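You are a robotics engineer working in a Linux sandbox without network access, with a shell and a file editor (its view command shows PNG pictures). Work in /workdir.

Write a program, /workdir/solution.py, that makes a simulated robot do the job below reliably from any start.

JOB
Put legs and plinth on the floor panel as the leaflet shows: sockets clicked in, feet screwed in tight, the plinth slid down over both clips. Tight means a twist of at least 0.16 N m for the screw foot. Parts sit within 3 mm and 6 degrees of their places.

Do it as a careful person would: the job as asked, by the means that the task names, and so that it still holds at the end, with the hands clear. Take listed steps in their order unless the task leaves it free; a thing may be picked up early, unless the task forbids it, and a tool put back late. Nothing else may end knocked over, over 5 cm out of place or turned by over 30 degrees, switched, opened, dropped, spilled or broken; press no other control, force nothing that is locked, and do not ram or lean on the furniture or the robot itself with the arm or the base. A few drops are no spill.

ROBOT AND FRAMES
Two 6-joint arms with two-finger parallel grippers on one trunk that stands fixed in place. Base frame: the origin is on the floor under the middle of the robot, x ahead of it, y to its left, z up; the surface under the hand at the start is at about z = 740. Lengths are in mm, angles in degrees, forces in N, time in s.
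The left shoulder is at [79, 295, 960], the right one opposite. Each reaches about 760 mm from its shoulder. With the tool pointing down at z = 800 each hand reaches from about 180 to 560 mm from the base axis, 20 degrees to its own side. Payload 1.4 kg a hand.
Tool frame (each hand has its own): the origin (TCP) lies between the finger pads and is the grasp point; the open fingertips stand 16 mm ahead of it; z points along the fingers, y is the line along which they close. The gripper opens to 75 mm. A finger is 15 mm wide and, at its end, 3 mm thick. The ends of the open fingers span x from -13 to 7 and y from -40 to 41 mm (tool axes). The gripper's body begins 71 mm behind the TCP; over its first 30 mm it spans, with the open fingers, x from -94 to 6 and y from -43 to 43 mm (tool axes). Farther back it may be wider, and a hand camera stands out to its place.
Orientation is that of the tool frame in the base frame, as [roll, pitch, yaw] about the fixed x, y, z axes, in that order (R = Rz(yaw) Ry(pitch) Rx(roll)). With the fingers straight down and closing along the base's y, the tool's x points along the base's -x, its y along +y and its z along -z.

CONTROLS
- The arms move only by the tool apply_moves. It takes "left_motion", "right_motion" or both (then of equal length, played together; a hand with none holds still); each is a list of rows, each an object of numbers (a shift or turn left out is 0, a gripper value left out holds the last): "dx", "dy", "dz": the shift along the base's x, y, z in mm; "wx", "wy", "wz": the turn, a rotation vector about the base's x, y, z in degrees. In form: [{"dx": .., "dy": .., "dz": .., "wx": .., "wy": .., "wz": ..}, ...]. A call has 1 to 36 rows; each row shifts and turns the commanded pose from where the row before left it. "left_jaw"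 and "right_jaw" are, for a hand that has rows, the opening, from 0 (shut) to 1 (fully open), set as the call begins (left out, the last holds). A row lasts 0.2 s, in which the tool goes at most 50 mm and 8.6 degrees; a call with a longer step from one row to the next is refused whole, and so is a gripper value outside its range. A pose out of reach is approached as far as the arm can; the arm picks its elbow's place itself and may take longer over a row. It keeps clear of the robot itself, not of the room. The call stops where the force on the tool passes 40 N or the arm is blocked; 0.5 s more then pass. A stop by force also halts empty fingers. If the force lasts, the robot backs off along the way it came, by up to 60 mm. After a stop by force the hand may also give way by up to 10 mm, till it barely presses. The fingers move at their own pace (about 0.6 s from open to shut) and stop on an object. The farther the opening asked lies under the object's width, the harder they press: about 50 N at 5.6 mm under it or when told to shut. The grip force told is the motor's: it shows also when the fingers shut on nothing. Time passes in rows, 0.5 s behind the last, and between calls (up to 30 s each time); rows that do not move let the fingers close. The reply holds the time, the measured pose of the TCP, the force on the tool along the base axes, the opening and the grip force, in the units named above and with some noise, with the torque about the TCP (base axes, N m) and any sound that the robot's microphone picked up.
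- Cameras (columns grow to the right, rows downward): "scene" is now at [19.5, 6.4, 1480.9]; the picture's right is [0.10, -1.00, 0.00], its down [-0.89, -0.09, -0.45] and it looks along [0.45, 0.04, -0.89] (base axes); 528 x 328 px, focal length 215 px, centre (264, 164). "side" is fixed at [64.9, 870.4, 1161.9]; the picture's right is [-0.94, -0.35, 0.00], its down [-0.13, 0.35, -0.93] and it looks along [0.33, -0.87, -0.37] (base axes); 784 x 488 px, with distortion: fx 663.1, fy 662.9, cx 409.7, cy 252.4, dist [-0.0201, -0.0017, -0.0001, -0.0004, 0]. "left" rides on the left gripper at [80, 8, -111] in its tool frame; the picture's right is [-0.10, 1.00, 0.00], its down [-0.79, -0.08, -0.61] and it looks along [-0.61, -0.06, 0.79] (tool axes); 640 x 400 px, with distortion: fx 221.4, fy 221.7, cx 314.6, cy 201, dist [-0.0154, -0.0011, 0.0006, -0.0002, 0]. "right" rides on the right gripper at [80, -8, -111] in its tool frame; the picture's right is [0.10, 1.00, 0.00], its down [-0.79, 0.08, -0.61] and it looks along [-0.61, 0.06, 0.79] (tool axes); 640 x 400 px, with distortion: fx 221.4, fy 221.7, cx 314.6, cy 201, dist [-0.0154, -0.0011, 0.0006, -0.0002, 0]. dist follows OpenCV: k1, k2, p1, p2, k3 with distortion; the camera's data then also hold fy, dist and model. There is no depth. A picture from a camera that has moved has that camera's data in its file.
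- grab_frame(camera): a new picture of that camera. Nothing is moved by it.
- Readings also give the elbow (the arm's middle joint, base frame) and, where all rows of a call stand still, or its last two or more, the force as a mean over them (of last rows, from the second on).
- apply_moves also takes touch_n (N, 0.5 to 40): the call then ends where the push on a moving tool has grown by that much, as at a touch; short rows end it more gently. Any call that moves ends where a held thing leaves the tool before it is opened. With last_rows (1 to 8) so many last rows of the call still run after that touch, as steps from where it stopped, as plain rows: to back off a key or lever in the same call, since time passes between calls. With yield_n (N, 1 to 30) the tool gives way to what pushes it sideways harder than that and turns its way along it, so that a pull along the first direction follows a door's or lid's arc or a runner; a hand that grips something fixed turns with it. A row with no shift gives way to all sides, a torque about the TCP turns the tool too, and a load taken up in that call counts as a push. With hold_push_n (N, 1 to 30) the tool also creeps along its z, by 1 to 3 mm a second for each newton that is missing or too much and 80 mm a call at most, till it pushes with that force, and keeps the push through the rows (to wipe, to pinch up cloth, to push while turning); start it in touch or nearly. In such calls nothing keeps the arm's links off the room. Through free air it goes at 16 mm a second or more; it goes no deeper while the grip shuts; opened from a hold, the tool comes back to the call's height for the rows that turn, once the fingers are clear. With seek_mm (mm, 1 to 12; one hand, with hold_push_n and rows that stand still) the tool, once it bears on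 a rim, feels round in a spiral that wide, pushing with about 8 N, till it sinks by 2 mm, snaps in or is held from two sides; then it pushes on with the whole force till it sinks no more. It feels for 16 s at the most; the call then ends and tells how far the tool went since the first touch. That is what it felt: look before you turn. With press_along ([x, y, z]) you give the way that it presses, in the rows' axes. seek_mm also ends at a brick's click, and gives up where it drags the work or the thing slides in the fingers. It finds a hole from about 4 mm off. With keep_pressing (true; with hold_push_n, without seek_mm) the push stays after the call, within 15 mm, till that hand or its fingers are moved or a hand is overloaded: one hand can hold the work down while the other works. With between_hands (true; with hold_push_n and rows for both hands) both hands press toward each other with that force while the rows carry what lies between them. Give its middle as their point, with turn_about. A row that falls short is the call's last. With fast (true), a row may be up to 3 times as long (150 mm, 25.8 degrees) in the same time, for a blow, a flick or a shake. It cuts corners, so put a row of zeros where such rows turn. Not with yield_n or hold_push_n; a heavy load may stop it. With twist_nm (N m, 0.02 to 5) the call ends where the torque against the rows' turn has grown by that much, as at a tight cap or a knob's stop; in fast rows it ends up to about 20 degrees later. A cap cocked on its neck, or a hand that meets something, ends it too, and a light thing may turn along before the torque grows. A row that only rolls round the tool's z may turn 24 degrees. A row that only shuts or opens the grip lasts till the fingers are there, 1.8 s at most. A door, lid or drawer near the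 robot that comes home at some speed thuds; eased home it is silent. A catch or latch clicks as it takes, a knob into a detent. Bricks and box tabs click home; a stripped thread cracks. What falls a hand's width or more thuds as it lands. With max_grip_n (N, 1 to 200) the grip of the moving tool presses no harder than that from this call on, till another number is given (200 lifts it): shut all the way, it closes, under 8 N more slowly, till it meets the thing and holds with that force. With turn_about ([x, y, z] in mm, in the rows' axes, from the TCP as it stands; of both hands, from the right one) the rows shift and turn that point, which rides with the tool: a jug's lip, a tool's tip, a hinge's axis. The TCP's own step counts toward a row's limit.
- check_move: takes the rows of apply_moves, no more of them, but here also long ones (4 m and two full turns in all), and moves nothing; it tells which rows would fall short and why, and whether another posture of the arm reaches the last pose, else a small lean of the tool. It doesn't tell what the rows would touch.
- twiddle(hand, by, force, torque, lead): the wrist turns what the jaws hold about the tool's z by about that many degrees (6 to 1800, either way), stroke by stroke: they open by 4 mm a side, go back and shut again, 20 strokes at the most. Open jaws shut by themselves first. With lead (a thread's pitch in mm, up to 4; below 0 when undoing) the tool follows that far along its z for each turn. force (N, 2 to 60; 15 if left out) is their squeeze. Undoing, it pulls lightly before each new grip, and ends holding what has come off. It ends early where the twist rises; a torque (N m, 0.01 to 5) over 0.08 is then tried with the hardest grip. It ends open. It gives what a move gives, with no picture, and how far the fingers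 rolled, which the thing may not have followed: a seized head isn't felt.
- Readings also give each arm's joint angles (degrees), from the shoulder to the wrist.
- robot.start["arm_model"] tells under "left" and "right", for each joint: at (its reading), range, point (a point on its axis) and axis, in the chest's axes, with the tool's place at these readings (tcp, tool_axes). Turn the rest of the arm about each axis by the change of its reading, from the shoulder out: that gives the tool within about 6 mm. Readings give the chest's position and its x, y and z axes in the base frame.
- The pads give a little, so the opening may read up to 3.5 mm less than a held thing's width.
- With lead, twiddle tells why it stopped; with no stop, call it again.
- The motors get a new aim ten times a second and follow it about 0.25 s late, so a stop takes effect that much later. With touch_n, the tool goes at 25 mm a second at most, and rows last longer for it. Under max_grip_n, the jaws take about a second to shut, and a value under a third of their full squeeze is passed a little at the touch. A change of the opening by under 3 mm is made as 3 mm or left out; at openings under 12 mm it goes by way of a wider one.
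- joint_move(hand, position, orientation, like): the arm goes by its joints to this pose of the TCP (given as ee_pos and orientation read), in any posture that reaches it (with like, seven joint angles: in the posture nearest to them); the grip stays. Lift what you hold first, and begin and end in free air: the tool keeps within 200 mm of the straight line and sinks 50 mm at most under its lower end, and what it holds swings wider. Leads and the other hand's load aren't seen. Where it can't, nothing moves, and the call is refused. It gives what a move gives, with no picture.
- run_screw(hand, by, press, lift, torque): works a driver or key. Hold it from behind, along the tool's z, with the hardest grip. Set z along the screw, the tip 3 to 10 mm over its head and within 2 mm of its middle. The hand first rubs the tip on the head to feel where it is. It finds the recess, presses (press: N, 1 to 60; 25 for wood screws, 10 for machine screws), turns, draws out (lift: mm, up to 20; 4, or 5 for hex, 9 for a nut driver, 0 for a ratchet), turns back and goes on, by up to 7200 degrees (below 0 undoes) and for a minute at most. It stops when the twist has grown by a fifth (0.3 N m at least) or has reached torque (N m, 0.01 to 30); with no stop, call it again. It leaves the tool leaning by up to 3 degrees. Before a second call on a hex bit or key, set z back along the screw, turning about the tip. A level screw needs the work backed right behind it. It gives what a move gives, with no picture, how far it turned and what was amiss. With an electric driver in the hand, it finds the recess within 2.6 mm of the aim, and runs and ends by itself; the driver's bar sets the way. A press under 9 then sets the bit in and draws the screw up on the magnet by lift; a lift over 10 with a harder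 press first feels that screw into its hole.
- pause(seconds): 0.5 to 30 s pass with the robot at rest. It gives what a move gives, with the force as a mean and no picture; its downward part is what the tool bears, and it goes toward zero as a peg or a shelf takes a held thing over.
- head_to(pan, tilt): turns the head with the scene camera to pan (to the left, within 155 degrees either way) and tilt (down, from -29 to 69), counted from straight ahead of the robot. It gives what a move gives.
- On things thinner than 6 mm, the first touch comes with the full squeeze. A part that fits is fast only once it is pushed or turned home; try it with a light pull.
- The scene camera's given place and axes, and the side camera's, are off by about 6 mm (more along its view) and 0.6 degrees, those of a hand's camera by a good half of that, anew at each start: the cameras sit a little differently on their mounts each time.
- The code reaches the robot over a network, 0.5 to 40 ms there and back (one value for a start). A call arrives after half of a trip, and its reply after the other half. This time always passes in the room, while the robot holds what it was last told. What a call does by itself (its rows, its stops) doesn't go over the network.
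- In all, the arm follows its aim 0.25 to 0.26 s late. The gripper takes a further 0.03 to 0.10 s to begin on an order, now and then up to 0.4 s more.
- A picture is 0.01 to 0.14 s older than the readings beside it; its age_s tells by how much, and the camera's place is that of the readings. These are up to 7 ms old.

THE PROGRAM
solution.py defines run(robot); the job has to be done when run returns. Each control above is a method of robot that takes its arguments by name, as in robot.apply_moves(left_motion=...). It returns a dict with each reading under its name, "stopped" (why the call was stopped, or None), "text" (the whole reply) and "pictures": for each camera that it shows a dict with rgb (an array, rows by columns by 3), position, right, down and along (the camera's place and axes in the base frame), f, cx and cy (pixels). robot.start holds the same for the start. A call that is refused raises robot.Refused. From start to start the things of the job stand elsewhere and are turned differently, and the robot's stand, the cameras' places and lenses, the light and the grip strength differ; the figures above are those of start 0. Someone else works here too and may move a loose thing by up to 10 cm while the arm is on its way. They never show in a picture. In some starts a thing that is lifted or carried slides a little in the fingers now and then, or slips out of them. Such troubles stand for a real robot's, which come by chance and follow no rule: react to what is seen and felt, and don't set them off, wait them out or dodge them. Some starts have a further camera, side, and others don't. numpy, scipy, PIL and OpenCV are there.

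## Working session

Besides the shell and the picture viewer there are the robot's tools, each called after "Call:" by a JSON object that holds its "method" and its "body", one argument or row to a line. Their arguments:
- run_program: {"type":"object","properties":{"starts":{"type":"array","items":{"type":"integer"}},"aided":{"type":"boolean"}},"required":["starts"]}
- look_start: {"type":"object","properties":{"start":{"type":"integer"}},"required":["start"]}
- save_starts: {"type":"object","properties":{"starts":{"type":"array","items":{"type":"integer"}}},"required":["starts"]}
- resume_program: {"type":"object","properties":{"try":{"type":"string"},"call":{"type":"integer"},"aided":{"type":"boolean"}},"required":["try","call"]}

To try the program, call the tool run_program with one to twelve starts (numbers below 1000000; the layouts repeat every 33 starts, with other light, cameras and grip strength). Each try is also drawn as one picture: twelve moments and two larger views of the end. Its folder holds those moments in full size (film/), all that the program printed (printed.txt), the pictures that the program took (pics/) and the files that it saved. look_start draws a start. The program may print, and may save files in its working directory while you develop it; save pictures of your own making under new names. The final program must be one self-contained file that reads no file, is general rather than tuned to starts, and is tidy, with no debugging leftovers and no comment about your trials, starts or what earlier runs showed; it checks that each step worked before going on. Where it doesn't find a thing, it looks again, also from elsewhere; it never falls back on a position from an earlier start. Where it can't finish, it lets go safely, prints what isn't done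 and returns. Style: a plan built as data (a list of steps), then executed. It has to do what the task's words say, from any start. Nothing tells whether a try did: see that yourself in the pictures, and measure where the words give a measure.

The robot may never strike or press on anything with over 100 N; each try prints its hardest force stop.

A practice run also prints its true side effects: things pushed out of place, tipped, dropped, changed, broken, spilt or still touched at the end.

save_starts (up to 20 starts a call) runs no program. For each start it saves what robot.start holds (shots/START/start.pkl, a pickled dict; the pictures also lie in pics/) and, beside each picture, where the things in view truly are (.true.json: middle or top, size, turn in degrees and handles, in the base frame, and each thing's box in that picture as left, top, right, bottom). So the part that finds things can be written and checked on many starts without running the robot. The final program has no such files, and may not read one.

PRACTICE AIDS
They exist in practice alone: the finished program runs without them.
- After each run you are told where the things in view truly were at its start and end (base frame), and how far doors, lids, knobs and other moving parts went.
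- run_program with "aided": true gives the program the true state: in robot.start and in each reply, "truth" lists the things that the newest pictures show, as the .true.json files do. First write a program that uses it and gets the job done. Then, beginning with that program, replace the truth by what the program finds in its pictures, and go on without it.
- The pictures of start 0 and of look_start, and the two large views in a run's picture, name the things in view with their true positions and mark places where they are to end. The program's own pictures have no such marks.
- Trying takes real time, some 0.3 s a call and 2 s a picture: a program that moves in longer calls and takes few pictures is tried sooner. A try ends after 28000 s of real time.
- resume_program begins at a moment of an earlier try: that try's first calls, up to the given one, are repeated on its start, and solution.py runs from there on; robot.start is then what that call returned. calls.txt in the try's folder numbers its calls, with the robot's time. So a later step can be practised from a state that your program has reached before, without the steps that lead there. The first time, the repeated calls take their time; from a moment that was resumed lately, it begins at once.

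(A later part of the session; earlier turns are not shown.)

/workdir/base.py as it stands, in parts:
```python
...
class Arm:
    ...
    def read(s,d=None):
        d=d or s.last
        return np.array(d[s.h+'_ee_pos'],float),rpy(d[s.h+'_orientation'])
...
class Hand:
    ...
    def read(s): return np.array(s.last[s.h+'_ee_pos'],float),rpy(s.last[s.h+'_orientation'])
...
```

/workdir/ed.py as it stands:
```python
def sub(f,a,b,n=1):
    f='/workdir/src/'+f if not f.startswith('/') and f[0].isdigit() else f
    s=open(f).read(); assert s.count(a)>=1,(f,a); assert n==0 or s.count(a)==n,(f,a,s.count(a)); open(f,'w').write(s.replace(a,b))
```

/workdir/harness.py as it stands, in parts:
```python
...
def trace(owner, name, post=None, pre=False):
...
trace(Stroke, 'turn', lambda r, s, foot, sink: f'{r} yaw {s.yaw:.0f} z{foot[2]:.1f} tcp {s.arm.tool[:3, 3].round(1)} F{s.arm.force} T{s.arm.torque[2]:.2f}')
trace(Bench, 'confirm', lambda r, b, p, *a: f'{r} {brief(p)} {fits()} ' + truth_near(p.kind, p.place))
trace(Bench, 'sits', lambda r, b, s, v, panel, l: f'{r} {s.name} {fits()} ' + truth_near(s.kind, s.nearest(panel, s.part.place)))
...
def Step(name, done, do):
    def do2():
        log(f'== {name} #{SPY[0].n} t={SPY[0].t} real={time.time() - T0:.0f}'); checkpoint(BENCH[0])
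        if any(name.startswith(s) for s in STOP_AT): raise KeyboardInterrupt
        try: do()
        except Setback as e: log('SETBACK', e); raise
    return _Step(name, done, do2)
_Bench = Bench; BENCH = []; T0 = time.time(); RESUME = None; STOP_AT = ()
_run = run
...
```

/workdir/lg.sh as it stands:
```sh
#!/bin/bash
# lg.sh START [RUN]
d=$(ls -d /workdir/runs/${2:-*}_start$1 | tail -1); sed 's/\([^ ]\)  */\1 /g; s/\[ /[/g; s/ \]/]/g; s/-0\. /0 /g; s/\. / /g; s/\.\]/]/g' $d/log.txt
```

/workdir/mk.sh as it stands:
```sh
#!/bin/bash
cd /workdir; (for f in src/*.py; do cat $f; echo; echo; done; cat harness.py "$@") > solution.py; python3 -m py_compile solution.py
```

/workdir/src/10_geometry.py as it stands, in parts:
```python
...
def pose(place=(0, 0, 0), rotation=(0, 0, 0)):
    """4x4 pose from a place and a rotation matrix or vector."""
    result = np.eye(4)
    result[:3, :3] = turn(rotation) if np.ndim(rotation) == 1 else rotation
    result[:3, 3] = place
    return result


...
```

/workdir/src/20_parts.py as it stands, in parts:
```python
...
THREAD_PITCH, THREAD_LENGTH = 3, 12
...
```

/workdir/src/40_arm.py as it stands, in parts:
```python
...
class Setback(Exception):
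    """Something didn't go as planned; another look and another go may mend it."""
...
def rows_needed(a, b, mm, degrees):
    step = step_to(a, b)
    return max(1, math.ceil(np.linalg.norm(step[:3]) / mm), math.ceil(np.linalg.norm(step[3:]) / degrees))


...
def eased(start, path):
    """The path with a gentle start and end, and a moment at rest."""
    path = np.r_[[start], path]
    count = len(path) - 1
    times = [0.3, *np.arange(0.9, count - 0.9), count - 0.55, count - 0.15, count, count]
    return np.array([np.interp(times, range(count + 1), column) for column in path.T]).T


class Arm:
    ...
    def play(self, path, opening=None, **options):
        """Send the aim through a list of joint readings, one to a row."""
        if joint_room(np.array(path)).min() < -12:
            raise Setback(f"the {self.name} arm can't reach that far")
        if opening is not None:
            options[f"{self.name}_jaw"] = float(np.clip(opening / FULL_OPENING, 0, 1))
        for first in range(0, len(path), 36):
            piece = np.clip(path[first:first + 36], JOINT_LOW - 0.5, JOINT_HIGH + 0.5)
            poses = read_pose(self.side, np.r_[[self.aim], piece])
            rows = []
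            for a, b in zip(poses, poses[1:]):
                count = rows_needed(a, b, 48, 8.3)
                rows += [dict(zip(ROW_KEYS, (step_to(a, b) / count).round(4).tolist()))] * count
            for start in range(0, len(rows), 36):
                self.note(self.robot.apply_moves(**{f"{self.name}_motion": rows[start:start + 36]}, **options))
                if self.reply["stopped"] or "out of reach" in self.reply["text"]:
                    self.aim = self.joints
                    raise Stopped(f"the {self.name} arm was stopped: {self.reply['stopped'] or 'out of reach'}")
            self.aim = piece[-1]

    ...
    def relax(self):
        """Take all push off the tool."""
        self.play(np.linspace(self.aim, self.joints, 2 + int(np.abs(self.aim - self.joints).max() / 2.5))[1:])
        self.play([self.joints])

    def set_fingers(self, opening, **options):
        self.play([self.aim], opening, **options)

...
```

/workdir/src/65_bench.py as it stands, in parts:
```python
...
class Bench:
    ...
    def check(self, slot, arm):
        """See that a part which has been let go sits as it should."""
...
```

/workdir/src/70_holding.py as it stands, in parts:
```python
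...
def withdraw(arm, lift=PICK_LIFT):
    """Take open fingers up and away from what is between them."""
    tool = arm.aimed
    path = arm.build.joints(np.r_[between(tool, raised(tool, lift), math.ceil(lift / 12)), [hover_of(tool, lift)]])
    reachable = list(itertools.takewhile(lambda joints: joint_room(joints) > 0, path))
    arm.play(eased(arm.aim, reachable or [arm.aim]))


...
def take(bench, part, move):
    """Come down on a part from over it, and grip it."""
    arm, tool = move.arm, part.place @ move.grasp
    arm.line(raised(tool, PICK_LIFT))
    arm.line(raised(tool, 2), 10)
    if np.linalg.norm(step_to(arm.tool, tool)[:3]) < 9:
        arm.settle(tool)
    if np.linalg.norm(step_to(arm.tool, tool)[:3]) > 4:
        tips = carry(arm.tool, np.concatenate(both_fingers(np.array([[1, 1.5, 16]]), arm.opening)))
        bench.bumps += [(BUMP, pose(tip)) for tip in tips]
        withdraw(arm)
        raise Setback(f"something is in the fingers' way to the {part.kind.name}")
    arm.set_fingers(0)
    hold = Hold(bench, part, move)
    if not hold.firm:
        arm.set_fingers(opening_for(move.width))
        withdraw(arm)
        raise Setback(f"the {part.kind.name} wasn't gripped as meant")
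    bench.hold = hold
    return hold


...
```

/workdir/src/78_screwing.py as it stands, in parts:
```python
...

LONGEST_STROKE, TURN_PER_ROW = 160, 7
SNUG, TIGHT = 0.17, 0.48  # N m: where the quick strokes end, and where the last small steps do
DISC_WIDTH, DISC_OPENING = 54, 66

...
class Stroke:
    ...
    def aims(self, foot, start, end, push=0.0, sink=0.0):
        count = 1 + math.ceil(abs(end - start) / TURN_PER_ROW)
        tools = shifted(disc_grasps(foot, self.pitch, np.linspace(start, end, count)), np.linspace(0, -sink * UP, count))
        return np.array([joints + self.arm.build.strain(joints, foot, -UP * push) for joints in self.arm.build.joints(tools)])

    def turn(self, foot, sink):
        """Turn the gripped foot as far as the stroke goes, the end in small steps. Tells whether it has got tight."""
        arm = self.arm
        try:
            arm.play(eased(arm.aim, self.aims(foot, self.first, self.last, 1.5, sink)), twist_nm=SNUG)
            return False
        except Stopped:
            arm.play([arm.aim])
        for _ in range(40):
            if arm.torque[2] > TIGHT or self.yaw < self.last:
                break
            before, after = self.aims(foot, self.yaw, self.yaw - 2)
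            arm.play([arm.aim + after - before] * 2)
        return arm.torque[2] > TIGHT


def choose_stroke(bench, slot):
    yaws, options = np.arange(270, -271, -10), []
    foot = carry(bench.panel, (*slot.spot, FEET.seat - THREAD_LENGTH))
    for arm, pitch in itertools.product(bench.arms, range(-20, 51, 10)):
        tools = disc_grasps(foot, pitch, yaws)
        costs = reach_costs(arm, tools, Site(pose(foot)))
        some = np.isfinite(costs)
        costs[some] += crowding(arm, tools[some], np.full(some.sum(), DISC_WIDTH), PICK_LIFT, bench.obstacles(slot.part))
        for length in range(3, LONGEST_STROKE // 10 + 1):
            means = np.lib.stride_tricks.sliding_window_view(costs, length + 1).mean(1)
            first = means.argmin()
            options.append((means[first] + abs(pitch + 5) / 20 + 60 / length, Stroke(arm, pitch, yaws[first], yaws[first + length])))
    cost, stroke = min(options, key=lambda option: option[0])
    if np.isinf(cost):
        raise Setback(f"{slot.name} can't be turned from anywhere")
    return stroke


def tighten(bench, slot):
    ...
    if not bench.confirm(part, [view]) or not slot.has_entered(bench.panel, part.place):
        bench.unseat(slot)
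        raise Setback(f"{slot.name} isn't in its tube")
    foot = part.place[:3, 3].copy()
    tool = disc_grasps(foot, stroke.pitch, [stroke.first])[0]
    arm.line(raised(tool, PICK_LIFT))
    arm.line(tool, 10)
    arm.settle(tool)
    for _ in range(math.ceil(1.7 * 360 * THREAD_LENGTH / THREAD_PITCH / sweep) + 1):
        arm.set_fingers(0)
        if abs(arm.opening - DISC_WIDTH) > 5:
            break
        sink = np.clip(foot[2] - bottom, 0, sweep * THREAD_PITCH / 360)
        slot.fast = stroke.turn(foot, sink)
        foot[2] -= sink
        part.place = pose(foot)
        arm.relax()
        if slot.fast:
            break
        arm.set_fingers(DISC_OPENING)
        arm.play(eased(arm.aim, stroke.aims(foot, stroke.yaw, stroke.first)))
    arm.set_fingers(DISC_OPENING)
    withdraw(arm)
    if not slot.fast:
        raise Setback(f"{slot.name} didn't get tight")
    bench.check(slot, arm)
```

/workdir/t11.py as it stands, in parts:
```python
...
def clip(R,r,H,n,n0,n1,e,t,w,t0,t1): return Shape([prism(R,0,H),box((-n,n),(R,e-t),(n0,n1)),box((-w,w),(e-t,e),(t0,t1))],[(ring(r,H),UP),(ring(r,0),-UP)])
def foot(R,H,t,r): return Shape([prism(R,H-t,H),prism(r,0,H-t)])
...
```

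```bash
cd /workdir && ./lg.sh 32 027 | cut -c1-190 | head -40; head -70 runs/027_start32/trace.txt | cut -c1-200; cat v/pe.txt
```

```text
== screw foot 1 tight #416 t=0 real=808
tighten( foot 1 ) #416
 choose_stroke #416 Stroke(left 10 70 -90)
 confirm #418 True foot<[448.7 155.2 836.8] y170 t0> P0.71/272[1 -1 1 0 0 0] 0.72/97[0 1 -1 0 0 0] TRUE d[9 0 -1] y-53 t0
 turn #422 False yaw -89 z836.8 tcp [448.1 157.4 885.5] F[0.9 -0.5 3.5] T0.06 (26s)
 turn #428 False yaw -89 z835.5 tcp [448.7 156.7 882.4] F[-1.3 -0.1 0.3] T0.08 (29s)
 turn #434 False yaw -90 z834.1 tcp [448.9 156.7 881] F[0.3 0.2 1.9] T0.07 (26s)
 turn #440 False yaw -89 z832.8 tcp [448.5 156.5 878.8] F[-0.6 0.5 0.3] T0.05 (25s)
 turn #446 False yaw -90 z831.5 tcp [449.4 156.8 877.1] F[0.3 0.2 0.5] T0.07 (25s)
 turn #452 False yaw -89 z830.1 tcp [449.4 156.9 875.5] F[0.7 -0.3 1.7] T0.05 (27s)
 turn #458 False yaw -90 z828.8 tcp [449.7 156.8 874.1] F[-0.3 0.1 -0.2] T0.03 (27s)
 turn #464 False yaw -90 z827.5 tcp [450.1 157.1 873.8] F[2.1 -0.4 0.6] T0.04 (29s)
 turn #470 False yaw -89 z827.2 tcp [449.2 156.9 873.9] F[-2.1 -0.7 0] T0.17 (30s)
   !! #476 stopped in row 21 (left hand): the held thing left the tool; the commanded pose is now the measured one None
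 turn #495 False yaw -92 z827.2 tcp [460.5 140.8 879.8] F[1.2 -1.5 1.1] T0.03 (97s)
   !! #501 stopped in row 12 (left hand): the held thing left the tool; the commanded pose is now the measured one None
 turn #542 False yaw -74 z827.2 tcp [466.5 160.2 877.4] F[-0.8 0.5 0.5] T0.03 (138s)
   !! #548 stopped in row 9 (left hand): the held thing left the tool; the commanded pose is now the measured one None
 turn #589 False yaw -54 z827.2 tcp [461.8 158 878.1] F[1 0.2 0.5] T-0.01 (150s)
SETBACK foot 1 didn't get tight
== find the panel and the parts #596 t=1002.7 real=1705
free_hands( ) #596
SETBACK the floor panel wasn't found again
== find the panel and the parts #609 t=1036.2 real=1841
free_hands( ) #609
SETBACK the floor panel wasn't found again
== find the panel and the parts #624 t=1088.4 real=2039
free_hands( ) #624
SETBACK the floor panel wasn't found again
== find the panel and the parts #638 t=1140.0 real=2256
free_hands( ) #638
SETBACK the floor panel wasn't found again
== find the panel and the parts #652 t=1190.5 real=2442
free_hands( ) #652
SETBACK the floor panel wasn't found again
== find the panel and the parts #666 t=1240.8 real=2626
free_hands( ) #666
SETBACK the floor panel wasn't found again
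== find the panel and the parts #680 t=1290.0 real=2813
free_hands( ) #680
417 704.2 l 20 {'left_jaw': 0.88} [435.6, 150.3, 952.6] F [-0.8, 0.2, -0.6] T [0.03, 0.03, -0.02] o 65.9  
419 706.4 l 6  [438.5, 154.9, 923.0] F [-0.2, -0.1, 0.0] T [-0.01, 0.0, 0.01] o 65.9  
420 708.6 l 8  [438.4, 154.5, 887.5] F [0.4, 0.3, -0.5] T [-0.02, 0.0, -0.01] o 65.9  
421 710.0 l 1 {'left_jaw': 0.0} [439.1, 154.4, 886.8] F [1.2, -0.7, 0.6] T [0.03, 0.01, -0.03] o 51.9  
422 716.2 l 28 {'twist_nm': 0.17} [440.0, 158.2, 885.6] F [0.9, -0.5, 3.5] T [-0.01, -0.01, 0.06] o 51.9  
423 716.9 l 1  [439.6, 157.9, 885.8] F [-0.1, -0.3, 1.7] T [0.04, 0.02, 0.01] o 51.9  
424 717.7 l 1  [439.6, 158.2, 885.7] F [0.7, 0.0, 1.5] T [0.02, 0.0, 0.03] o 51.9  
425 718.4 l 1 {'left_jaw': 0.88} [438.2, 158.6, 884.2] F [0.8, -0.3, 0.8] T [-0.02, 0.0, 0.01] o 65.9  
426 724.6 l 28  [438.0, 154.8, 884.3] F [0.6, -0.4, 0.8] T [0.01, -0.02, 0.03] o 65.9  
427 726.0 l 1 {'left_jaw': 0.0} [438.1, 155.0, 884.3] F [0.5, -0.6, 0.1] T [0.01, -0.01, -0.01] o 52.1  
428 733.0 l 28 {'twist_nm': 0.17} [440.6, 157.5, 882.5] F [-1.3, -0.1, 0.3] T [-0.01, -0.05, 0.08] o 52.1  
429 733.7 l 1  [440.1, 156.9, 882.6] F [-2.5, 0.5, 0.7] T [0.03, -0.03, -0.01] o 52.1  
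430 734.4 l 1  [440.1, 157.1, 882.8] F [1.2, 0.1, 2.1] T [0.05, -0.01, 0.03] o 52.1  
431 735.4 l 1 {'left_jaw': 0.88} [439.1, 158.1, 880.9] F [0.3, -0.6, 1.6] T [-0.03, -0.03, -0.02] o 66.1  
432 741.5 l 28  [438.3, 155.4, 883.1] F [0.8, -1.0, 0.7] T [-0.01, -0.02, 0.03] o 66.1  
433 743.0 l 1 {'left_jaw': 0.0} [438.5, 155.2, 882.9] F [0.8, -1.2, 0.2] T [-0.01, 0.04, -0.02] o 52.2  
434 749.5 l 28 {'twist_nm': 0.17} [440.8, 157.5, 881.1] F [0.3, 0.2, 1.9] T [-0.02, -0.03, 0.07] o 52.2  
435 750.3 l 1  [440.7, 157.5, 881.3] F [0.0, 0.4, 2.1] T [0.04, 0.01, 0.05] o 52.2  
436 751.0 l 1  [440.3, 158.0, 881.4] F [1.6, -0.3, 2.9] T [0.07, 0.06, 0.03] o 52.2  
437 752.0 l 1 {'left_jaw': 0.88} [438.9, 158.3, 879.9] F [0.9, -1.2, -0.1] T [0.01, -0.03, -0.02] o 66.2  
438 758.1 l 28  [437.4, 154.3, 881.1] F [2.8, -0.8, 0.6] T [0.02, 0.03, -0.05] o 66.2  
439 759.6 l 1 {'left_jaw': 0.0} [438.2, 155.0, 880.7] F [0.1, 0.4, 0.5] T [0.01, -0.01, -0.03] o 52.4  
440 766.5 l 28 {'twist_nm': 0.17} [440.4, 157.2, 878.9] F [-0.6, 0.5, 0.3] T [-0.04, -0.05, 0.05] o 52.4  
441 767.3 l 1  [440.3, 157.2, 879.0] F [-0.4, -0.4, 1.0] T [0.05, -0.05, 0.06] o 52.4  
442 768.0 l 1  [439.5, 157.7, 879.1] F [1.6, -0.1, 2.0] T [0.07, 0.03, 0.01] o 52.4  
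443 769.0 l 1 {'left_jaw': 0.88} [438.7, 158.6, 877.1] F [-1.7, 0.0, -1.2] T [-0.02, -0.05, 0.01] o 66.4  
444 775.1 l 28  [437.1, 155.5, 879.3] F [-0.5, -0.8, -0.2] T [0.0, -0.03, -0.03] o 66.4  
445 776.7 l 1 {'left_jaw': 0.0} [436.9, 155.9, 879.4] F [0.1, -0.7, 1.2] T [-0.02, -0.04, -0.02] o 52.6  
446 783.7 l 28 {'twist_nm': 0.17} [441.3, 157.5, 877.2] F [0.3, 0.2, 0.5] T [-0.05, -0.07, 0.07] o 52.6  
447 784.4 l 1  [441.0, 157.8, 877.3] F [1.7, -0.5, 3.3] T [0.03, 0.01, 0.01] o 52.6  
448 785.1 l 1  [440.5, 158.8, 877.5] F [1.8, -0.3, 1.8] T [0.01, 0.01, 0.04] o 52.6  
449 785.9 l 1 {'left_jaw': 0.88} [440.7, 159.5, 877.3] F [0.2, 0.2, 0.0] T [-0.02, 0.03, 0.02] o 65.6  
450 792.0 l 28  [436.6, 155.7, 877.4] F [0.9, -0.7, -0.7] T [0.01, -0.01, -0.01] o 65.6  
451 793.5 l 1 {'left_jaw': 0.0} [436.9, 155.6, 877.3] F [0.2, 0.4, 0.4] T [0.03, -0.04, 0.03] o 52.7  
452 800.1 l 28 {'twist_nm': 0.17} [441.3, 157.6, 875.6] F [0.7, -0.3, 1.7] T [-0.02, -0.04, 0.05] o 52.7  
453 800.8 l 1  [440.8, 158.5, 875.6] F [0.2, -1.0, 1.4] T [0.01, 0.01, 0.0] o 52.6  
454 801.5 l 1  [440.3, 158.8, 875.7] F [0.2, -0.4, 1.3] T [0.01, -0.01, 0.02] o 52.6  
455 802.5 l 1 {'left_jaw': 0.88} [438.8, 159.7, 874.0] F [1.0, 0.3, 1.3] T [-0.01, 0.01, 0.02] o 65.6  
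456 808.6 l 28  [436.9, 157.1, 875.9] F [2.1, -0.3, 0.6] T [0.06, 0.01, 0.03] o 65.6  
457 810.1 l 1 {'left_jaw': 0.0} [436.8, 155.1, 876.2] F [3.0, -1.2, 0.0] T [0.0, 0.03, 0.02] o 52.8  
458 817.4 l 28 {'twist_nm': 0.17} [441.6, 157.5, 874.2] F [-0.3, 0.1, -0.2] T [0.01, -0.1, 0.03] o 52.7  
459 818.2 l 1  [441.3, 157.9, 874.3] F [1.5, -0.7, 2.1] T [0.02, -0.04, 0.03] o 52.7  
460 818.9 l 1  [440.6, 158.3, 874.1] F [-0.1, -0.7, 1.8] T [0.05, -0.02, 0.05] o 52.7  
461 819.9 l 1 {'left_jaw': 0.88} [437.6, 159.1, 870.8] F [0.3, -0.3, -0.8] T [0.03, 0.04, 0.0] o 65.7  
462 826.1 l 28  [434.6, 157.7, 873.8] F [0.4, -0.4, 0.5] T [0.03, 0.0, 0.0] o 65.7  
463 827.6 l 1 {'left_jaw': 0.0} [435.7, 156.7, 875.4] F [-0.3, 0.1, 0.8] T [-0.02, 0.1, 0.01] o 53.0  
464 834.9 l 28 {'twist_nm': 0.17} [442.0, 157.8, 873.9] F [2.1, -0.4, 0.6] T [0.0, -0.04, 0.04] o 52.9  
465 835.9 l 2  [441.5, 158.5, 873.5] F [-0.3, -0.5, 1.4] T [-0.01, -0.02, 0.02] o 52.9  
466 836.7 l 1  [440.9, 159.0, 874.0] F [3.3, -2.4, 2.0] T [0.08, -0.02, 0.02] o 52.9  
467 837.6 l 1 {'left_jaw': 0.88} [438.2, 160.0, 871.5] F [0.8, -0.4, 0.0] T [0.01, -0.01, 0.0] o 65.9  
468 843.8 l 28  [434.9, 156.3, 875.8] F [-0.9, 0.2, -1.2] T [0.02, 0.02, -0.02] o 65.9  
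469 845.2 l 1 {'left_jaw': 0.0} [436.4, 156.3, 875.7] F [-0.4, -0.2, 1.5] T [0.01, 0.02, -0.04] o 53.0  
470 852.6 l 28 {'twist_nm': 0.17} [441.1, 157.6, 874.0] F [-2.1, -0.7, 0.0] T [-0.03, -0.13, 0.17] o 53.0  
471 853.5 l 2  [441.1, 158.4, 873.9] F [0.7, -2.1, 2.0] T [0.03, -0.05, 0.11] o 53.0  
472 854.3 l 1  [440.0, 159.0, 874.0] F [3.8, -1.4, 1.3] T [0.13, 0.0, 0.08] o 53.0  
473 855.2 l 1 {'left_jaw': 0.88} [439.5, 159.6, 873.0] F [0.9, 0.6, -0.4] T [0.0, 0.01, 0.01] o 66.0  
474 861.4 l 28  [435.3, 156.4, 873.7] F [-0.1, 0.3, -0.4] T [-0.03, -0.02, -0.02] o 66.0  
475 862.8 l 1 {'left_jaw': 0.0} [435.8, 156.3, 874.0] F [1.1, -0.3, 0.0] T [0.01, 0.02, 0.02] o 52.9  
476 868.7 l 28 {'twist_nm': 0.17} [450.0, 138.4, 879.0] F [-0.6, -0.5, -0.1] T [-0.05, 0.01, 0.01] o 0.0  stopped in row 21 (left hand): the held thing left the tool; the commanded pose is now the mea
477 869.4 l 1  [449.8, 138.6, 878.9] F [0.3, -1.0, 0.7] T [-0.02, -0.03, 0.02] o 0.0  
478 870.3 l 2  [449.6, 139.5, 879.4] F [0.9, 0.0, 0.9] T [0.0, 0.01, 0.02] o 0.0  
479 871.3 l 2  [449.9, 139.6, 879.4] F [1.7, -0.5, -0.1] T [-0.03, -0.01, 0.0] o 0.0  
480 872.2 l 2  [449.8, 140.2, 879.3] F [-2.5, -0.8, 0.2] T [0.03, 0.0, 0.04] o 0.0  
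481 873.2 l 2  [450.1, 140.3, 879.4] F [-1.5, -0.7, 0.4] T [0.02, -0.02, 0.03] o 0.0  
482 874.1 l 2  [450.4, 140.1, 879.4] F [-0.6, -0.9, 0.7] T [0.0, 0.0, 0.02] o 0.0  
483 875.1 l 2  [450.2, 140.3, 879.5] F [0.0, -0.8, 0.2] T [-0.05, -0.03, 0.01] o 0.0  
484 876.0 l 2  [450.1, 139.8, 879.6] F [1.3, -0.6, -0.7] T [-0.01, -0.03, 0.02] o 0.0  
485 877.0 l 2  [450.4, 140.6, 879.6] F [0.1, -0.1, 0.1] T [0.0, -0.04, 0.01] o 0.0  
486 877.9 l 2  [450.3, 139.7, 879.9] F [2.1, -1.4, 0.1] T [-0.05, -0.02, -0.01] o 0.0  
487 879.0 l 2  [450.6, 140.1, 879.6] F [-2.0, 0.1, 0.1] T [-0.02, -0.02, 0.05] o 0.0  
0 (33s) least merit 0.79
   FALSE tube [ 711. -136.  778.] d[ 158. -390.   -7.] tilt 102/0 dy0 sup0.32 m0.84
   MISSED leg tube [396.0, 222.0, 795.0] t0
1 (33s) least merit 0.92
   BAD plinth [ 393. -412.  800.] d[-17.  -9.   1.] tilt 180/0 dy0 sup0.52 m0.89
2 (30s) least merit 0.90
   BAD clip [ 625. -208.  748.] d[-2. -1.  1.] tilt 7/0 dy-2 sup0.42 m0.99
   MISSED short plinth [410.0, -403.0, 799.0] t0
3 (34s) least merit 0.88
   BAD socket [342. 478. 764.] d[-2.  0. -3.] tilt 15/23 dy0 sup0.37 m1.05
   BAD plinth [ 456. -363.  799.] d[ -4. -10.   0.] tilt 179/0 dy0 sup0.56 m0.84
4 (29s) least merit 0.88
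   BAD plinth [ 440. -499.  742.] d[  2.   1. -10.] tilt 90/90 dy0 sup0.51 m0.96
   BAD clip [ 505. -220.  755.] d[ 0. -0. -1.] tilt 8/0 dy0 sup0.38 m0.82
   MISSED plinth clip [556.0, -342.0, 756.0] t0
5 (33s) least merit 0.98
   FALSE plinth [ 505. -413.  799.] d[ 45. -10.   0.] tilt 1/0 dy-180 sup0.50 m0.78
   MISSED short plinth [460.0, -403.0, 799.0] t0
6 (34s) least merit 0.88
   BAD foot [ 409. -230.  769.] d[-1.  2. -2.] tilt 9/0 dy0 sup0.45 m1.10
   BAD clip [ 723. -230.  746.] d[ 1.  0. -1.] tilt 6/0 dy-13 sup0.44 m0.86
   BAD clip [ 567. -237.  757.] d[-0.  0.  1.] tilt 8/0 dy-2 sup0.36 m0.83
   BAD foot [ 494. -318.  773.] d[-3.  1.  2.] tilt 16/0 dy0 sup0.26 m0.75
   MISSED short plinth [503.0, -413.0, 799.0] t0
7 (30s) least merit 0.87
   BAD plinth [ 429. -458.  743.] d[-3.  1. -9.] tilt 91/90 dy0 sup0.67 m1.07
8 (29s) least merit 0.72
   BAD foot [ 278. -129.  770.] d[ 1.  2. -1.] tilt 11/0 dy0 sup0.57 m1.24
9 (34s) least merit 0.74
   BAD clip [ 655. -273.  763.] d[-15.  -7.  10.] tilt 36/17 dy85 sup0.38 m0.83
10 (36s) least merit 0.78
11 (33s) least merit 0.88
   BAD clip [ 532. -291.  756.] d[-1. -0. -0.] tilt 9/0 dy3 sup0.43 m0.79
12 (31s) least merit 0.83
13 (31s) least merit 0.81
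   BAD plinth [ 411. -360.  800.] d[ 1. -7.  1.] tilt 0/0 dy-180 sup0.49 m0.71
14 (30s) least merit 0.78
   MISSED leg tube [301.0, 182.0, 774.0] t89
15 (31s) least merit 0.80
16 (32s) least merit 1.00
   BAD plinth [ 367. -496.  742.] d[ -2.  -0. -10.] tilt 90/90 dy0 sup0.59 m0.92
   FALSE tube [ 714. -230.  770.] d[ 170. -426.  -24.] tilt 88/2 dy0 sup0.38 m0.89
   BAD clip [ 494. -294.  760.] d[-5.  3.  4.] tilt 16/0 dy-30 sup0.29 m0.70
   MISSED leg tube [384.0, 238.0, 795.0] t0
17 (31s) least merit 0.83
   BAD socket [476. 371. 767.] d[ 2. -0.  0.] tilt 15/23 dy-0 sup0.33 m0.86
   BAD clip [ 705. -188.  750.] d[-6.  2.  3.] tilt 9/0 dy-32 sup0.42 m0.83
   MISSED short plinth [460.0, -353.0, 799.0] t0
19 (37s) least merit 0.74
   BAD foot [ 370. -219.  770.] d[ 2.  4. -1.] tilt 9/0 dy0 sup0.38 m0.88
   FALSE tube [827. -68. 794.] d[ 233. -281.   -0.] tilt 126/3 dy0 sup0.31 m0.75
   MISSED leg tube [594.0, 213.0, 794.0] t3
   MISSED short plinth [460.0, -403.0, 799.0] t0
20 (31s) least merit 0.79
   BAD plinth [ 531. -460.  755.] d[-14.   4.   2.] tilt 89/90 dy0 sup0.53 m0.79
   MISSED leg tube [424.0, 272.0, 795.0] t0
23 (31s) least merit 0.84
   BAD clip [ 670. -181.  750.] d[-1. -0.  3.] tilt 8/0 dy0 sup0.44 m0.85
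   BAD tube [605. 279. 800.] d[0. 0. 6.] tilt 7/0 dy0 sup0.33 m0.81
   BAD foot [ 454. -259.  772.] d[-1.  1.  1.] tilt 8/0 dy0 sup0.37 m0.79
   BAD plinth [ 465. -371.  801.] d[ 7. 10.  2.] tilt 180/0 dy-0 sup0.43 m0.75
   MISSED leg socket [616.0, 355.0, 763.0] t11
24 (28s) least merit 0.77
28 (31s) least merit 0.76
29 (34s) least merit 1.00
   BAD plinth [ 356. -363.  798.] d[ -4. -10.  -1.] tilt 1/0 dy179 sup0.50 m0.88
30 (30s) least merit 0.91
   BAD plinth [ 461. -372.  798.] d[ 2.  8. -1.] tilt 1/0 dy180 sup0.42 m0.86
   MISSED leg tube [449.0, 180.0, 774.0] t89
32 (32s) least merit 0.87
```

View /workdir/runs/027_start32/film.png

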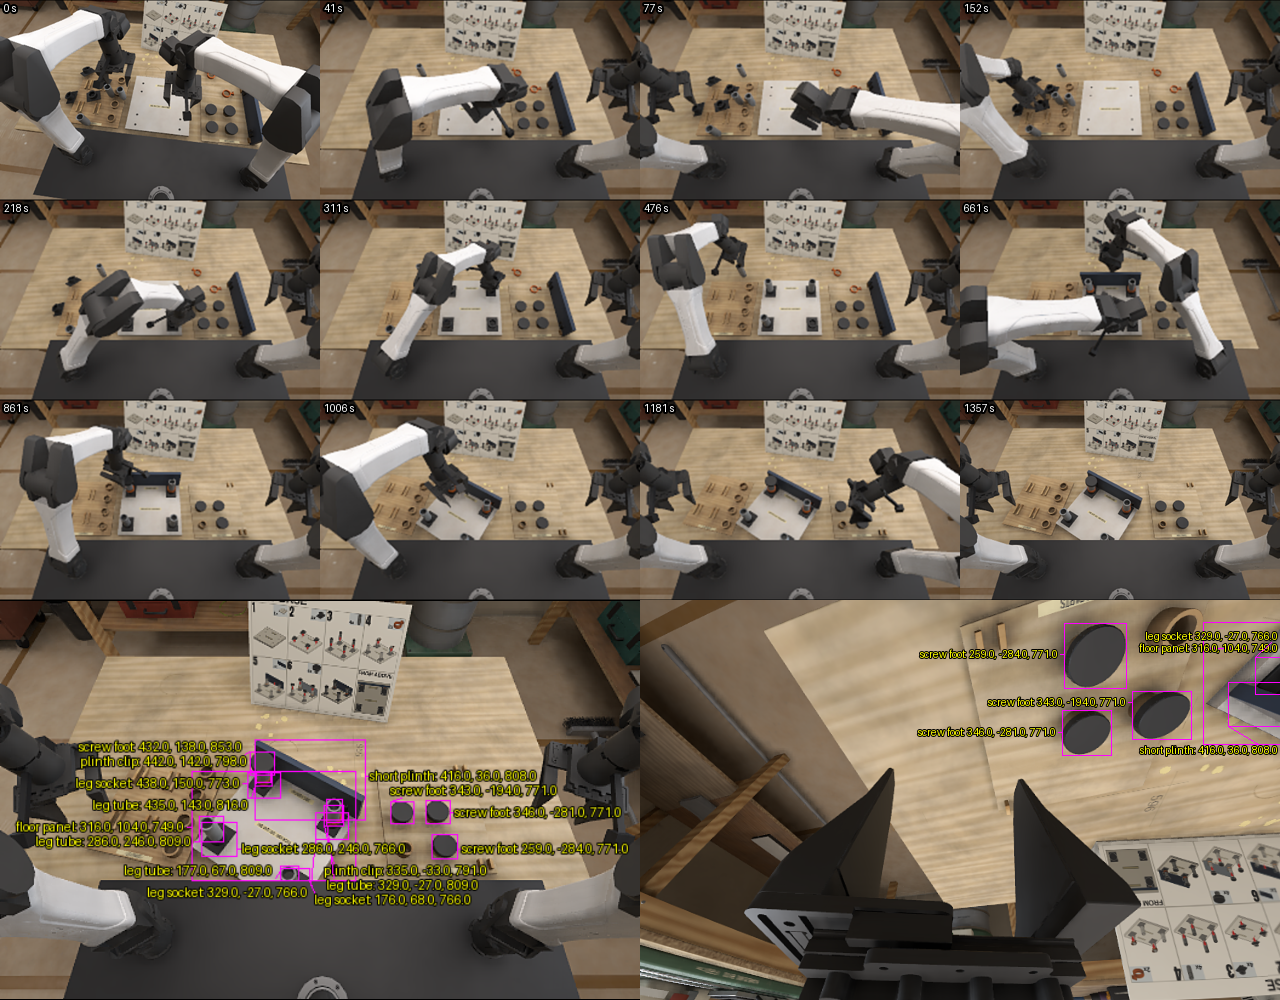

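```bash
cd /workdir && python3 - <<'E'
from ed import sub
s=open('src/78_screwing.py').read()
a=s.index("    def turn(self, foot, sink):"); b=s.index("def choose_stroke")
s=s[:a]+'''    def sweep(self, aims, opening, wait, **options):
        self.arm.play(np.r_[[aims[0]] * wait, eased(aims[0], aims[1:])], opening, fast=True, **options)

    def turn(self, foot, sink):
        """Turn the foot as far as the stroke goes, in a grip so light that it slips before the panel would turn."""
        self.sweep(self.aims(foot, self.yaw, self.last, 1.5, sink), 0, 4, max_grip_n=SLIPPING_GRIP)

    def go_back(self, foot):
        self.sweep(self.aims(foot, self.yaw, self.first), DISC_OPENING, 2)

    def pull_tight(self, foot):
        """Grip harder and turn in small steps. Tells whether the twist has got well over what is asked."""
        arm = self.arm
        arm.set_fingers(0, max_grip_n=2 * SLIPPING_GRIP)
        for _ in range(12):
            before, after = self.aims(foot, self.yaw, self.yaw - 2.5)
            arm.play([arm.aim + after - before] * 2)
            if arm.torque[2] > TIGHT:
                return True
        return False


'''+s[b:]
a=s.index("    for _ in range(math.ceil(1.7")
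s=s[:a]+'''    for _ in range(math.ceil(1.7 * 360 * THREAD_LENGTH / THREAD_PITCH / sweep) + 1):
        sink = np.clip(foot[2] - bottom, 0, sweep * THREAD_PITCH / 360)
        stroke.turn(foot, sink)
        if abs(arm.opening - DISC_WIDTH) > 5:
            break
        snug, foot[2] = arm.torque[2] > SNUG, foot[2] - sink
        part.place = pose(foot)
        stroke.go_back(foot)
        slot.fast = snug and stroke.pull_tight(foot)
        if slot.fast:
            break
    arm.relax()
    arm.set_fingers(DISC_OPENING)
    withdraw(arm)
    if not slot.fast:
        raise Setback(f"{slot.name} didn't get tight")
    bench.check(slot, arm)
'''
s=s.replace('''LONGEST_STROKE, TURN_PER_ROW = 160, 7
SNUG, TIGHT = 0.17, 0.48  # N m: where the quick strokes end, and where the last small steps do
''','''LONGEST_STROKE, TURN_PER_ROW = 200, 16
SLIPPING_GRIP = 10
SNUG, TIGHT = 0.15, 0.45  # N m: where the quick strokes end, and where the last small steps do
''')
open('src/78_screwing.py','w').write(s)
sub('40_arm.py',"count = rows_needed(a, b, 48, 8.3)",'count = rows_needed(a, b, *np.multiply((48, 8.3), 3 if options.get("fast") else 1))')
sub('70_holding.py',"    arm.set_fingers(0)\n","    arm.set_fingers(0, max_grip_n=200)\n")
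sub('harness.py',"if any(name.startswith(s) for s in STOP_AT): raise","if any(name.startswith(s) for s in STOP_AT) or time.time() - T0 > LIMIT or BENCH[0].setbacks >= MAXSET: raise")
sub('harness.py',"RESUME = None; STOP_AT = ()","RESUME = None; STOP_AT = (); LIMIT = 2700; MAXSET = 8")
sub('harness.py',"trace(Bench, 'confirm'","trace(Stroke, 'pull_tight', lambda r, s, foot: f'{r} yaw {s.yaw:.0f} F{s.arm.force} T{s.arm.torque[2]:.2f}')\ntrace(Bench, 'confirm'")
E
echo "RESUME=('024_start32',416); STOP_AT=('put in foot 3',); MAXSET=1" > o_r.py; ./mk.sh o_r.py
```

```text
(no output)
```

Call:
{"method": "resume_program", "body": {
  "try": "024_start32",
  "call": 416,
  "aided": true
}}

```text
start 32: the program ran to its end; ended at 925 s after 88 calls; force stops 0; side effects: none; picture: runs/028_start32/film.png
truly, at the start (base frame, mm): floor panel middle [360.0, 50.0, 749.0], turned -90.0 degrees; leg tube middle [215.0, 382.0, 794.0], turned 129.0 degrees; plinth clip middle [575.0, -206.0, 747.0], turned 137.0 degrees; leg tube middle [370.0, 242.0, 794.0], turned -81.0 degrees; plinth clip middle [457.0, -293.0, 756.0], turned 8.0 degrees; leg tube middle [376.0, 305.0, 794.0], turned 161.0 degrees; leg tube middle [553.0, 320.0, 785.0], turned -108.0 degrees; short plinth middle [353.0, -375.0, 799.0], turned 2.0 degrees; leg socket middle [340.0, 509.0, 758.0], turned -88.0 degrees; leg socket middle [503.0, 474.0, 763.0], turned -126.0 degrees; leg socket middle [356.0, 394.0, 767.0], turned -159.0 degrees; leg socket middle [447.0, 364.0, 768.0], turned -13.0 degrees; screw foot middle [256.0, -197.0, 771.0], turned -88.0 degrees; screw foot middle [258.0, -284.0, 771.0], turned -88.0 degrees; screw foot middle [343.0, -195.0, 771.0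], turned -88.0 degrees; screw foot middle [345.0, -282.0, 771.0], turned -88.0 degrees
truly, at the end (base frame, mm): floor panel middle [360.0, 50.0, 749.0], turned -90.0 degrees; leg tube middle [439.0, 155.0, 809.0], turned 28.0 degrees; plinth clip middle [448.0, -55.0, 791.0], turned 91.0 degrees; leg tube middle [259.0, 155.0, 810.0], turned -90.0 degrees; plinth clip middle [447.0, 155.0, 791.0], turned 90.0 degrees; leg tube middle [440.0, -56.0, 809.0], turned 30.0 degrees; leg tube middle [259.0, -55.0, 809.0], turned -150.0 degrees; short plinth middle [480.0, 49.0, 808.0], turned 90.0 degrees; leg socket middle [440.0, 155.0, 766.0], turned -90.0 degrees; leg socket middle [440.0, -55.0, 766.0], turned 90.0 degrees; leg socket middle [259.0, 155.0, 767.0], turned 90.0 degrees; leg socket middle [259.0, -55.0, 766.0], turned -90.0 degrees; screw foot middle [439.0, 155.0, 847.0], turned -56.0 degrees; screw foot middle [259.0, -284.0, 771.0], turned -89.0 degrees; screw foot middle [343.0, -194.0, 771.0], turned -89.0 degrees; screw foot middle [440.0, -56.0, 847.0], turned -60.0 degrees
screw foot 2 tight: foot 2 didn't get tight
```

```bash
cd /workdir; ./lg.sh 32 | cut -c1-190 | head -60; head -40 runs/028_start32/trace.txt | cut -c1-200
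```

```text
== screw foot 1 tight #416 t=0 real=0
tighten( foot 1 ) #416
 choose_stroke #416 Stroke(left 10 80 -120)
 confirm #418 True foot<[449.2 155.8 836.9] y170 t0> P0.65/359[1 -1 1 0 -1 0] 0.75/97[0 1 -1 0 0 0] TRUE d[9 1 -1] y-53 t0
 turn #421 None yaw -120 z836.9 tcp [450 156.2 882.2] F[-0.7 0.2 -0.7] T0.04 (14s)
 turn #423 None yaw -120 z835.2 tcp [450.6 156.3 880.6] F[-0.5 0.3 -0.2] T0.05 (13s)
 turn #425 None yaw -120 z833.6 tcp [450.7 155.7 878.1] F[0 -0.3 -0.5] T0.07 (13s)
 turn #427 None yaw -120 z831.9 tcp [450.2 155.4 876.5] F[-0.7 -0.8 1.1] T0.03 (13s)
 turn #429 None yaw -120 z830.2 tcp [449.9 154.6 875.5] F[1.3 -0.5 0.7] T0.03 (12s)
 turn #431 None yaw -120 z828.6 tcp [450.8 155.6 873.2] F[-0.5 -0.5 1.5] T0.06 (12s)
 turn #433 None yaw -120 z827.5 tcp [450.8 155.6 872.9] F[0 0 0.8] T0.04 (16s)
 turn #435 None yaw -118 z827.5 tcp [451.5 161.6 873.3] F[-0.4 0.4 -0.7] T0.30 (16s)
 pull_tight #446 True yaw 61 F[0.8 -1.3 0] T0.57 (32s)
 sits #451 True foot 1 P0.78/174[-2 -1 0 0 0 0] 0.73/101[-1 0 -1 0 0 0] TRUE d[9 -1 0] y-56 t0
== put in foot 2 #451 t=797.0 real=188
put_in( foot 2 ) #451
 plan_move #451 Move(4.4 right w54 at goal [5 -15 35] <[448.1 -56.2 838] y50 t0> last)
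 plan_move #451 Move(3.9 right w54 at goal [3 -15 25] <[448.1 -56.2 838] y-170 t0> last)
 plan_move #451 Move(4.0 right w54 at goal [2 -15 15] <[448.1 -56.2 838] y-150 t0> last)
 choose_part #451 foot<[354.6 -282.7 748.6] y160 t2> Move(3.9 right w54 at goal [3 -15 25] <[448.1 -56.2 838] y-170 t0> last)
 confirm #454 True foot<[354.3 -281.2 750.4] y160 t3> 0.75/105[0 2 2 1 0 0] TRUE d[9 0 0] y-89 t0
 take #459 o52.7 e[-0.2 -0.1 -0.1 0 0.2 -0.3] tool [0 -12 -5]
 lift_off #461 0.74/108[3 -1 -1 -1 -3 1] TRUE d[11 -2 -1] y-89 t0
 plan_move #461 Move(2.2 right w54 at goal [3 -11 24] <[448.1 -56.2 838] y-170 t0> last)
 sight #463 0.68/108[0 0 0 0 0 0] P0.63/455[0 1 1 0 0 0] e[-0.8 -1.9 35.1 0.3 -0.4 0.4] F[-0.1 -1.6 -0.7]
 sight #465 0.67/108[0 0 0 0 0 0] P0.63/444[0 0 1 0 0 0] e[-0.8 -1.5 24.9 0.5 -0.2 0.1] F[3.3 1.6 0.7]
 sight #469 0.68/97[-1 0 0 0 0 0] P0.65/384[-1 0 1 0 0 0] e[-3.1 -2.3 5.6 -0.7 1.1 -0.5] F[0.6 -0.4 -0.1]
 work_down #470 True e[2.7 2.5 -2 0 0 -0.2] F[1.6 -0.2 1.9] (8s)
 sits #475 True foot 2 P0.65/435[1 -1 1 0 0 0] 0.62/99[0 0 -2 1 0 0] TRUE d[9 -1 2] y-60 t0
== screw foot 2 tight #475 t=833.4 real=238
tighten( foot 2 ) #475
 choose_stroke #475 Stroke(right 20 110 -50)
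 confirm #477 True foot<[449.3 -56.3 837.1] y-170 t0> P0.64/655[1 0 1 0 0 0] 0.84/100[0 0 -1 0 0 0] TRUE d[10 -1 -1] y-60 t0
 turn #482 None yaw -50 z837.1 tcp [444.5 -48.7 880.6] F[-4 -1.8 -0.6] T0.05 (12s)
 turn #484 None yaw -50 z835.7 tcp [445.2 -48.6 881.9] F[-1.2 -0.2 1.2] T0.03 (14s)
 turn #486 None yaw -50 z834.4 tcp [443.6 -48.6 878] F[-0.5 -0.8 0.1] T0.05 (13s)
 turn #488 None yaw -50 z833.1 tcp [444 -48.7 878.1] F[-1.6 -1 0] T0.04 (14s)
 turn #490 None yaw -50 z831.7 tcp [445 -48.6 877.8] F[-1.8 -1 -0.8] T0.03 (14s)
 turn #492 None yaw -50 z830.4 tcp [444 -49.2 874.5] F[-0.8 0 0.3] T0.02 (14s)
 turn #494 None yaw -50 z829.1 tcp [444.1 -48.3 872.7] F[-0.4 -0.1 -0.2] T0.06 (13s)
 turn #496 None yaw -50 z827.7 tcp [443.9 -48.6 872.7] F[-0.9 -0.1 0.7] T0.04 (13s)
 turn #498 None yaw -49 z827.0 tcp [443.8 -48.7 872.7] F[-0.3 -0.2 0.3] T0.14 (13s)
 turn #500 None yaw -49 z827.0 tcp [437.2 -45.4 873.5] F[-1.2 0.1 0.6] T0.07 (13s)
SETBACK foot 2 didn't get tight
== find the panel and the parts #504 t=925.4 real=419
END #504 t=925.4 real=419
417 704.4 l 22 {'left_jaw': 0.88} [436.5, 150.9, 951.4] F [-0.2, -0.3, 0.6] T [-0.02, 0.0, -0.02] o 65.9  
419 706.8 l 6  [439.1, 155.5, 922.5] F [-0.6, -0.4, 0.4] T [0.01, 0.05, 0.03] o 65.9  
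420 709.0 l 8  [439.8, 154.9, 889.0] F [-0.6, -0.2, 0.7] T [0.0, 0.03, -0.01] o 65.9  
421 713.7 l 21 {'fast': 1, 'max_grip_n': 10, 'left_jaw': 0.0} [441.0, 157.2, 882.3] F [-0.7, 0.2, -0.7] T [-0.04, -0.06, 0.04] o 53.1  
422 718.1 l 19 {'fast': 1, 'left_jaw': 0.88} [440.2, 155.1, 885.0] F [0.6, 0.3, 1.6] T [0.0, 0.05, 0.02] o 66.1  
423 722.8 l 21 {'fast': 1, 'max_grip_n': 10, 'left_jaw': 0.0} [441.6, 157.3, 880.6] F [-0.5, 0.3, -0.2] T [-0.01, 0.02, 0.05] o 52.9  
424 727.2 l 19 {'fast': 1, 'left_jaw': 0.88} [439.0, 155.3, 882.6] F [-0.2, 0.3, -1.4] T [0.01, 0.03, 0.02] o 65.9  
425 731.9 l 21 {'fast': 1, 'max_grip_n': 10, 'left_jaw': 0.0} [441.7, 156.7, 878.1] F [0.0, -0.3, -0.5] T [-0.02, -0.04, 0.07] o 52.7  
426 736.3 l 19 {'fast': 1, 'left_jaw': 0.88} [439.5, 156.2, 880.7] F [-0.7, -0.3, -0.2] T [0.01, 0.0, -0.04] o 65.7  
427 741.0 l 21 {'fast': 1, 'max_grip_n': 10, 'left_jaw': 0.0} [441.1, 156.4, 876.6] F [-0.7, -0.8, 1.1] T [-0.05, -0.04, 0.03] o 52.6  
428 745.4 l 19 {'fast': 1, 'left_jaw': 0.88} [439.0, 154.8, 879.2] F [0.2, -0.1, -0.6] T [-0.01, 0.0, 0.01] o 65.6  
429 750.2 l 21 {'fast': 1, 'max_grip_n': 10, 'left_jaw': 0.0} [440.9, 155.5, 875.6] F [1.3, -0.5, 0.7] T [-0.09, -0.05, 0.03] o 53.1  
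430 754.5 l 19 {'fast': 1, 'left_jaw': 0.88} [438.0, 155.5, 877.4] F [-0.7, -0.6, -0.1] T [0.02, 0.0, 0.0] o 66.1  
431 759.3 l 21 {'fast': 1, 'max_grip_n': 10, 'left_jaw': 0.0} [441.8, 156.5, 873.2] F [-0.5, -0.5, 1.5] T [-0.01, -0.08, 0.06] o 53.1  
432 763.7 l 19 {'fast': 1, 'left_jaw': 0.88} [438.6, 155.4, 877.1] F [-0.3, 0.3, 0.0] T [0.02, -0.02, 0.0] o 66.1  
433 768.4 l 21 {'fast': 1, 'max_grip_n': 10, 'left_jaw': 0.0} [441.8, 156.5, 872.9] F [0.0, 0.0, 0.8] T [-0.01, -0.08, 0.04] o 52.8  
434 772.8 l 19 {'fast': 1, 'left_jaw': 0.88} [438.6, 154.3, 877.3] F [0.2, -0.3, 0.1] T [0.02, -0.01, -0.03] o 65.8  
435 777.5 l 21 {'fast': 1, 'max_grip_n': 10, 'left_jaw': 0.0} [442.4, 162.6, 873.3] F [-0.4, 0.4, -0.7] T [-0.01, 0.02, 0.3] o 52.7  
436 781.9 l 19 {'fast': 1, 'left_jaw': 0.88} [437.6, 155.2, 876.1] F [-0.3, 0.0, 0.4] T [-0.01, 0.02, -0.02] o 65.7  
437 783.2 l 1 {'max_grip_n': 20, 'left_jaw': 0.0} [437.9, 155.1, 876.5] F [-0.3, -1.0, -0.5] T [-0.03, -0.01, -0.03] o 53.1  
438 784.2 l 2  [438.1, 154.9, 876.5] F [0.4, -0.2, 0.4] T [0.01, 0.05, 0.08] o 53.1  
439 785.1 l 2  [437.7, 155.1, 876.4] F [-0.7, 0.6, 0.4] T [0.01, 0.11, 0.31] o 53.1  
440 786.0 l 2  [437.7, 154.9, 876.4] F [0.2, -0.2, 0.2] T [0.04, 0.14, 0.37] o 53.1  
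441 787.0 l 2  [438.1, 155.0, 876.6] F [1.2, -0.7, 0.1] T [0.03, 0.14, 0.43] o 53.0  
442 788.5 l 2  [438.6, 155.5, 876.4] F [0.3, 0.2, -0.6] T [0.03, 0.11, 0.42] o 52.8  
443 789.4 l 2  [439.4, 156.3, 876.6] F [0.2, -0.8, 0.3] T [0.05, 0.13, 0.41] o 52.5  
444 790.4 l 2  [439.5, 156.0, 876.6] F [-1.1, -1.0, -0.1] T [-0.01, 0.04, 0.39] o 52.2  
445 791.3 l 2  [439.7, 156.2, 876.7] F [-0.3, -0.6, 0.4] T [-0.03, 0.03, 0.45] o 52.1  
446 792.2 l 2  [439.7, 156.3, 876.9] F [0.8, -1.3, 0.0] T [0.02, 0.08, 0.57] o 52.2  
447 793.2 l 2  [439.4, 157.2, 876.6] F [1.7, 0.0, 0.9] T [0.05, 0.13, 0.29] o 52.2  
448 793.9 l 1  [439.6, 157.7, 876.5] F [1.2, -0.4, 0.8] T [0.04, 0.04, 0.27] o 52.2  
449 794.8 l 1 {'left_jaw': 0.88} [438.5, 157.4, 875.7] F [0.1, -0.3, 0.8] T [0.0, 0.01, 0.01] o 66.2  
450 797.0 l 8  [435.0, 155.9, 936.1] F [0.6, 0.1, -0.6] T [0.0, 0.02, -0.02] o 66.2  
452 802.8 l 17 {'left_jaw': 1.0} [261.5, 433.8, 959.2] F [1.1, 0.4, 0.6] T [0.02, 0.02, 0.0] o 75.0  
453 805.7 r 12 {'right_jaw': 0.99} [334.6, -282.8, 858.5] F [-0.6, 0.7, -0.5] T [0.01, 0.0, -0.03] o 74.8  
455 807.8 r 6  [341.0, -282.3, 831.0] F [0.1, 0.6, 0.0] T [-0.01, 0.01, 0.01] o 74.8  
456 809.9 r 8  [342.2, -282.3, 797.7] F [-0.4, -0.3, 0.0] T [-0.02, 0.03, -0.01] o 74.8  
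457 810.6 r 1  [340.6, -282.3, 793.6] F [-0.6, -0.3, 0.3] T [-0.02, 0.01, 0.01] o 74.8  
458 811.4 r 1  [340.9, -280.9, 794.4] F [0.0, 0.4, 1.2] T [0.03, -0.04, 0.02] o 74.8  
459 813.0 r 1 {'max_grip_n': 200, 'right_jaw': 0.0} [341.4, -281.1, 794.4] F [0.0, -1.0, 0.4] T [0.05, -0.01, 0.02] o 52.7  
```

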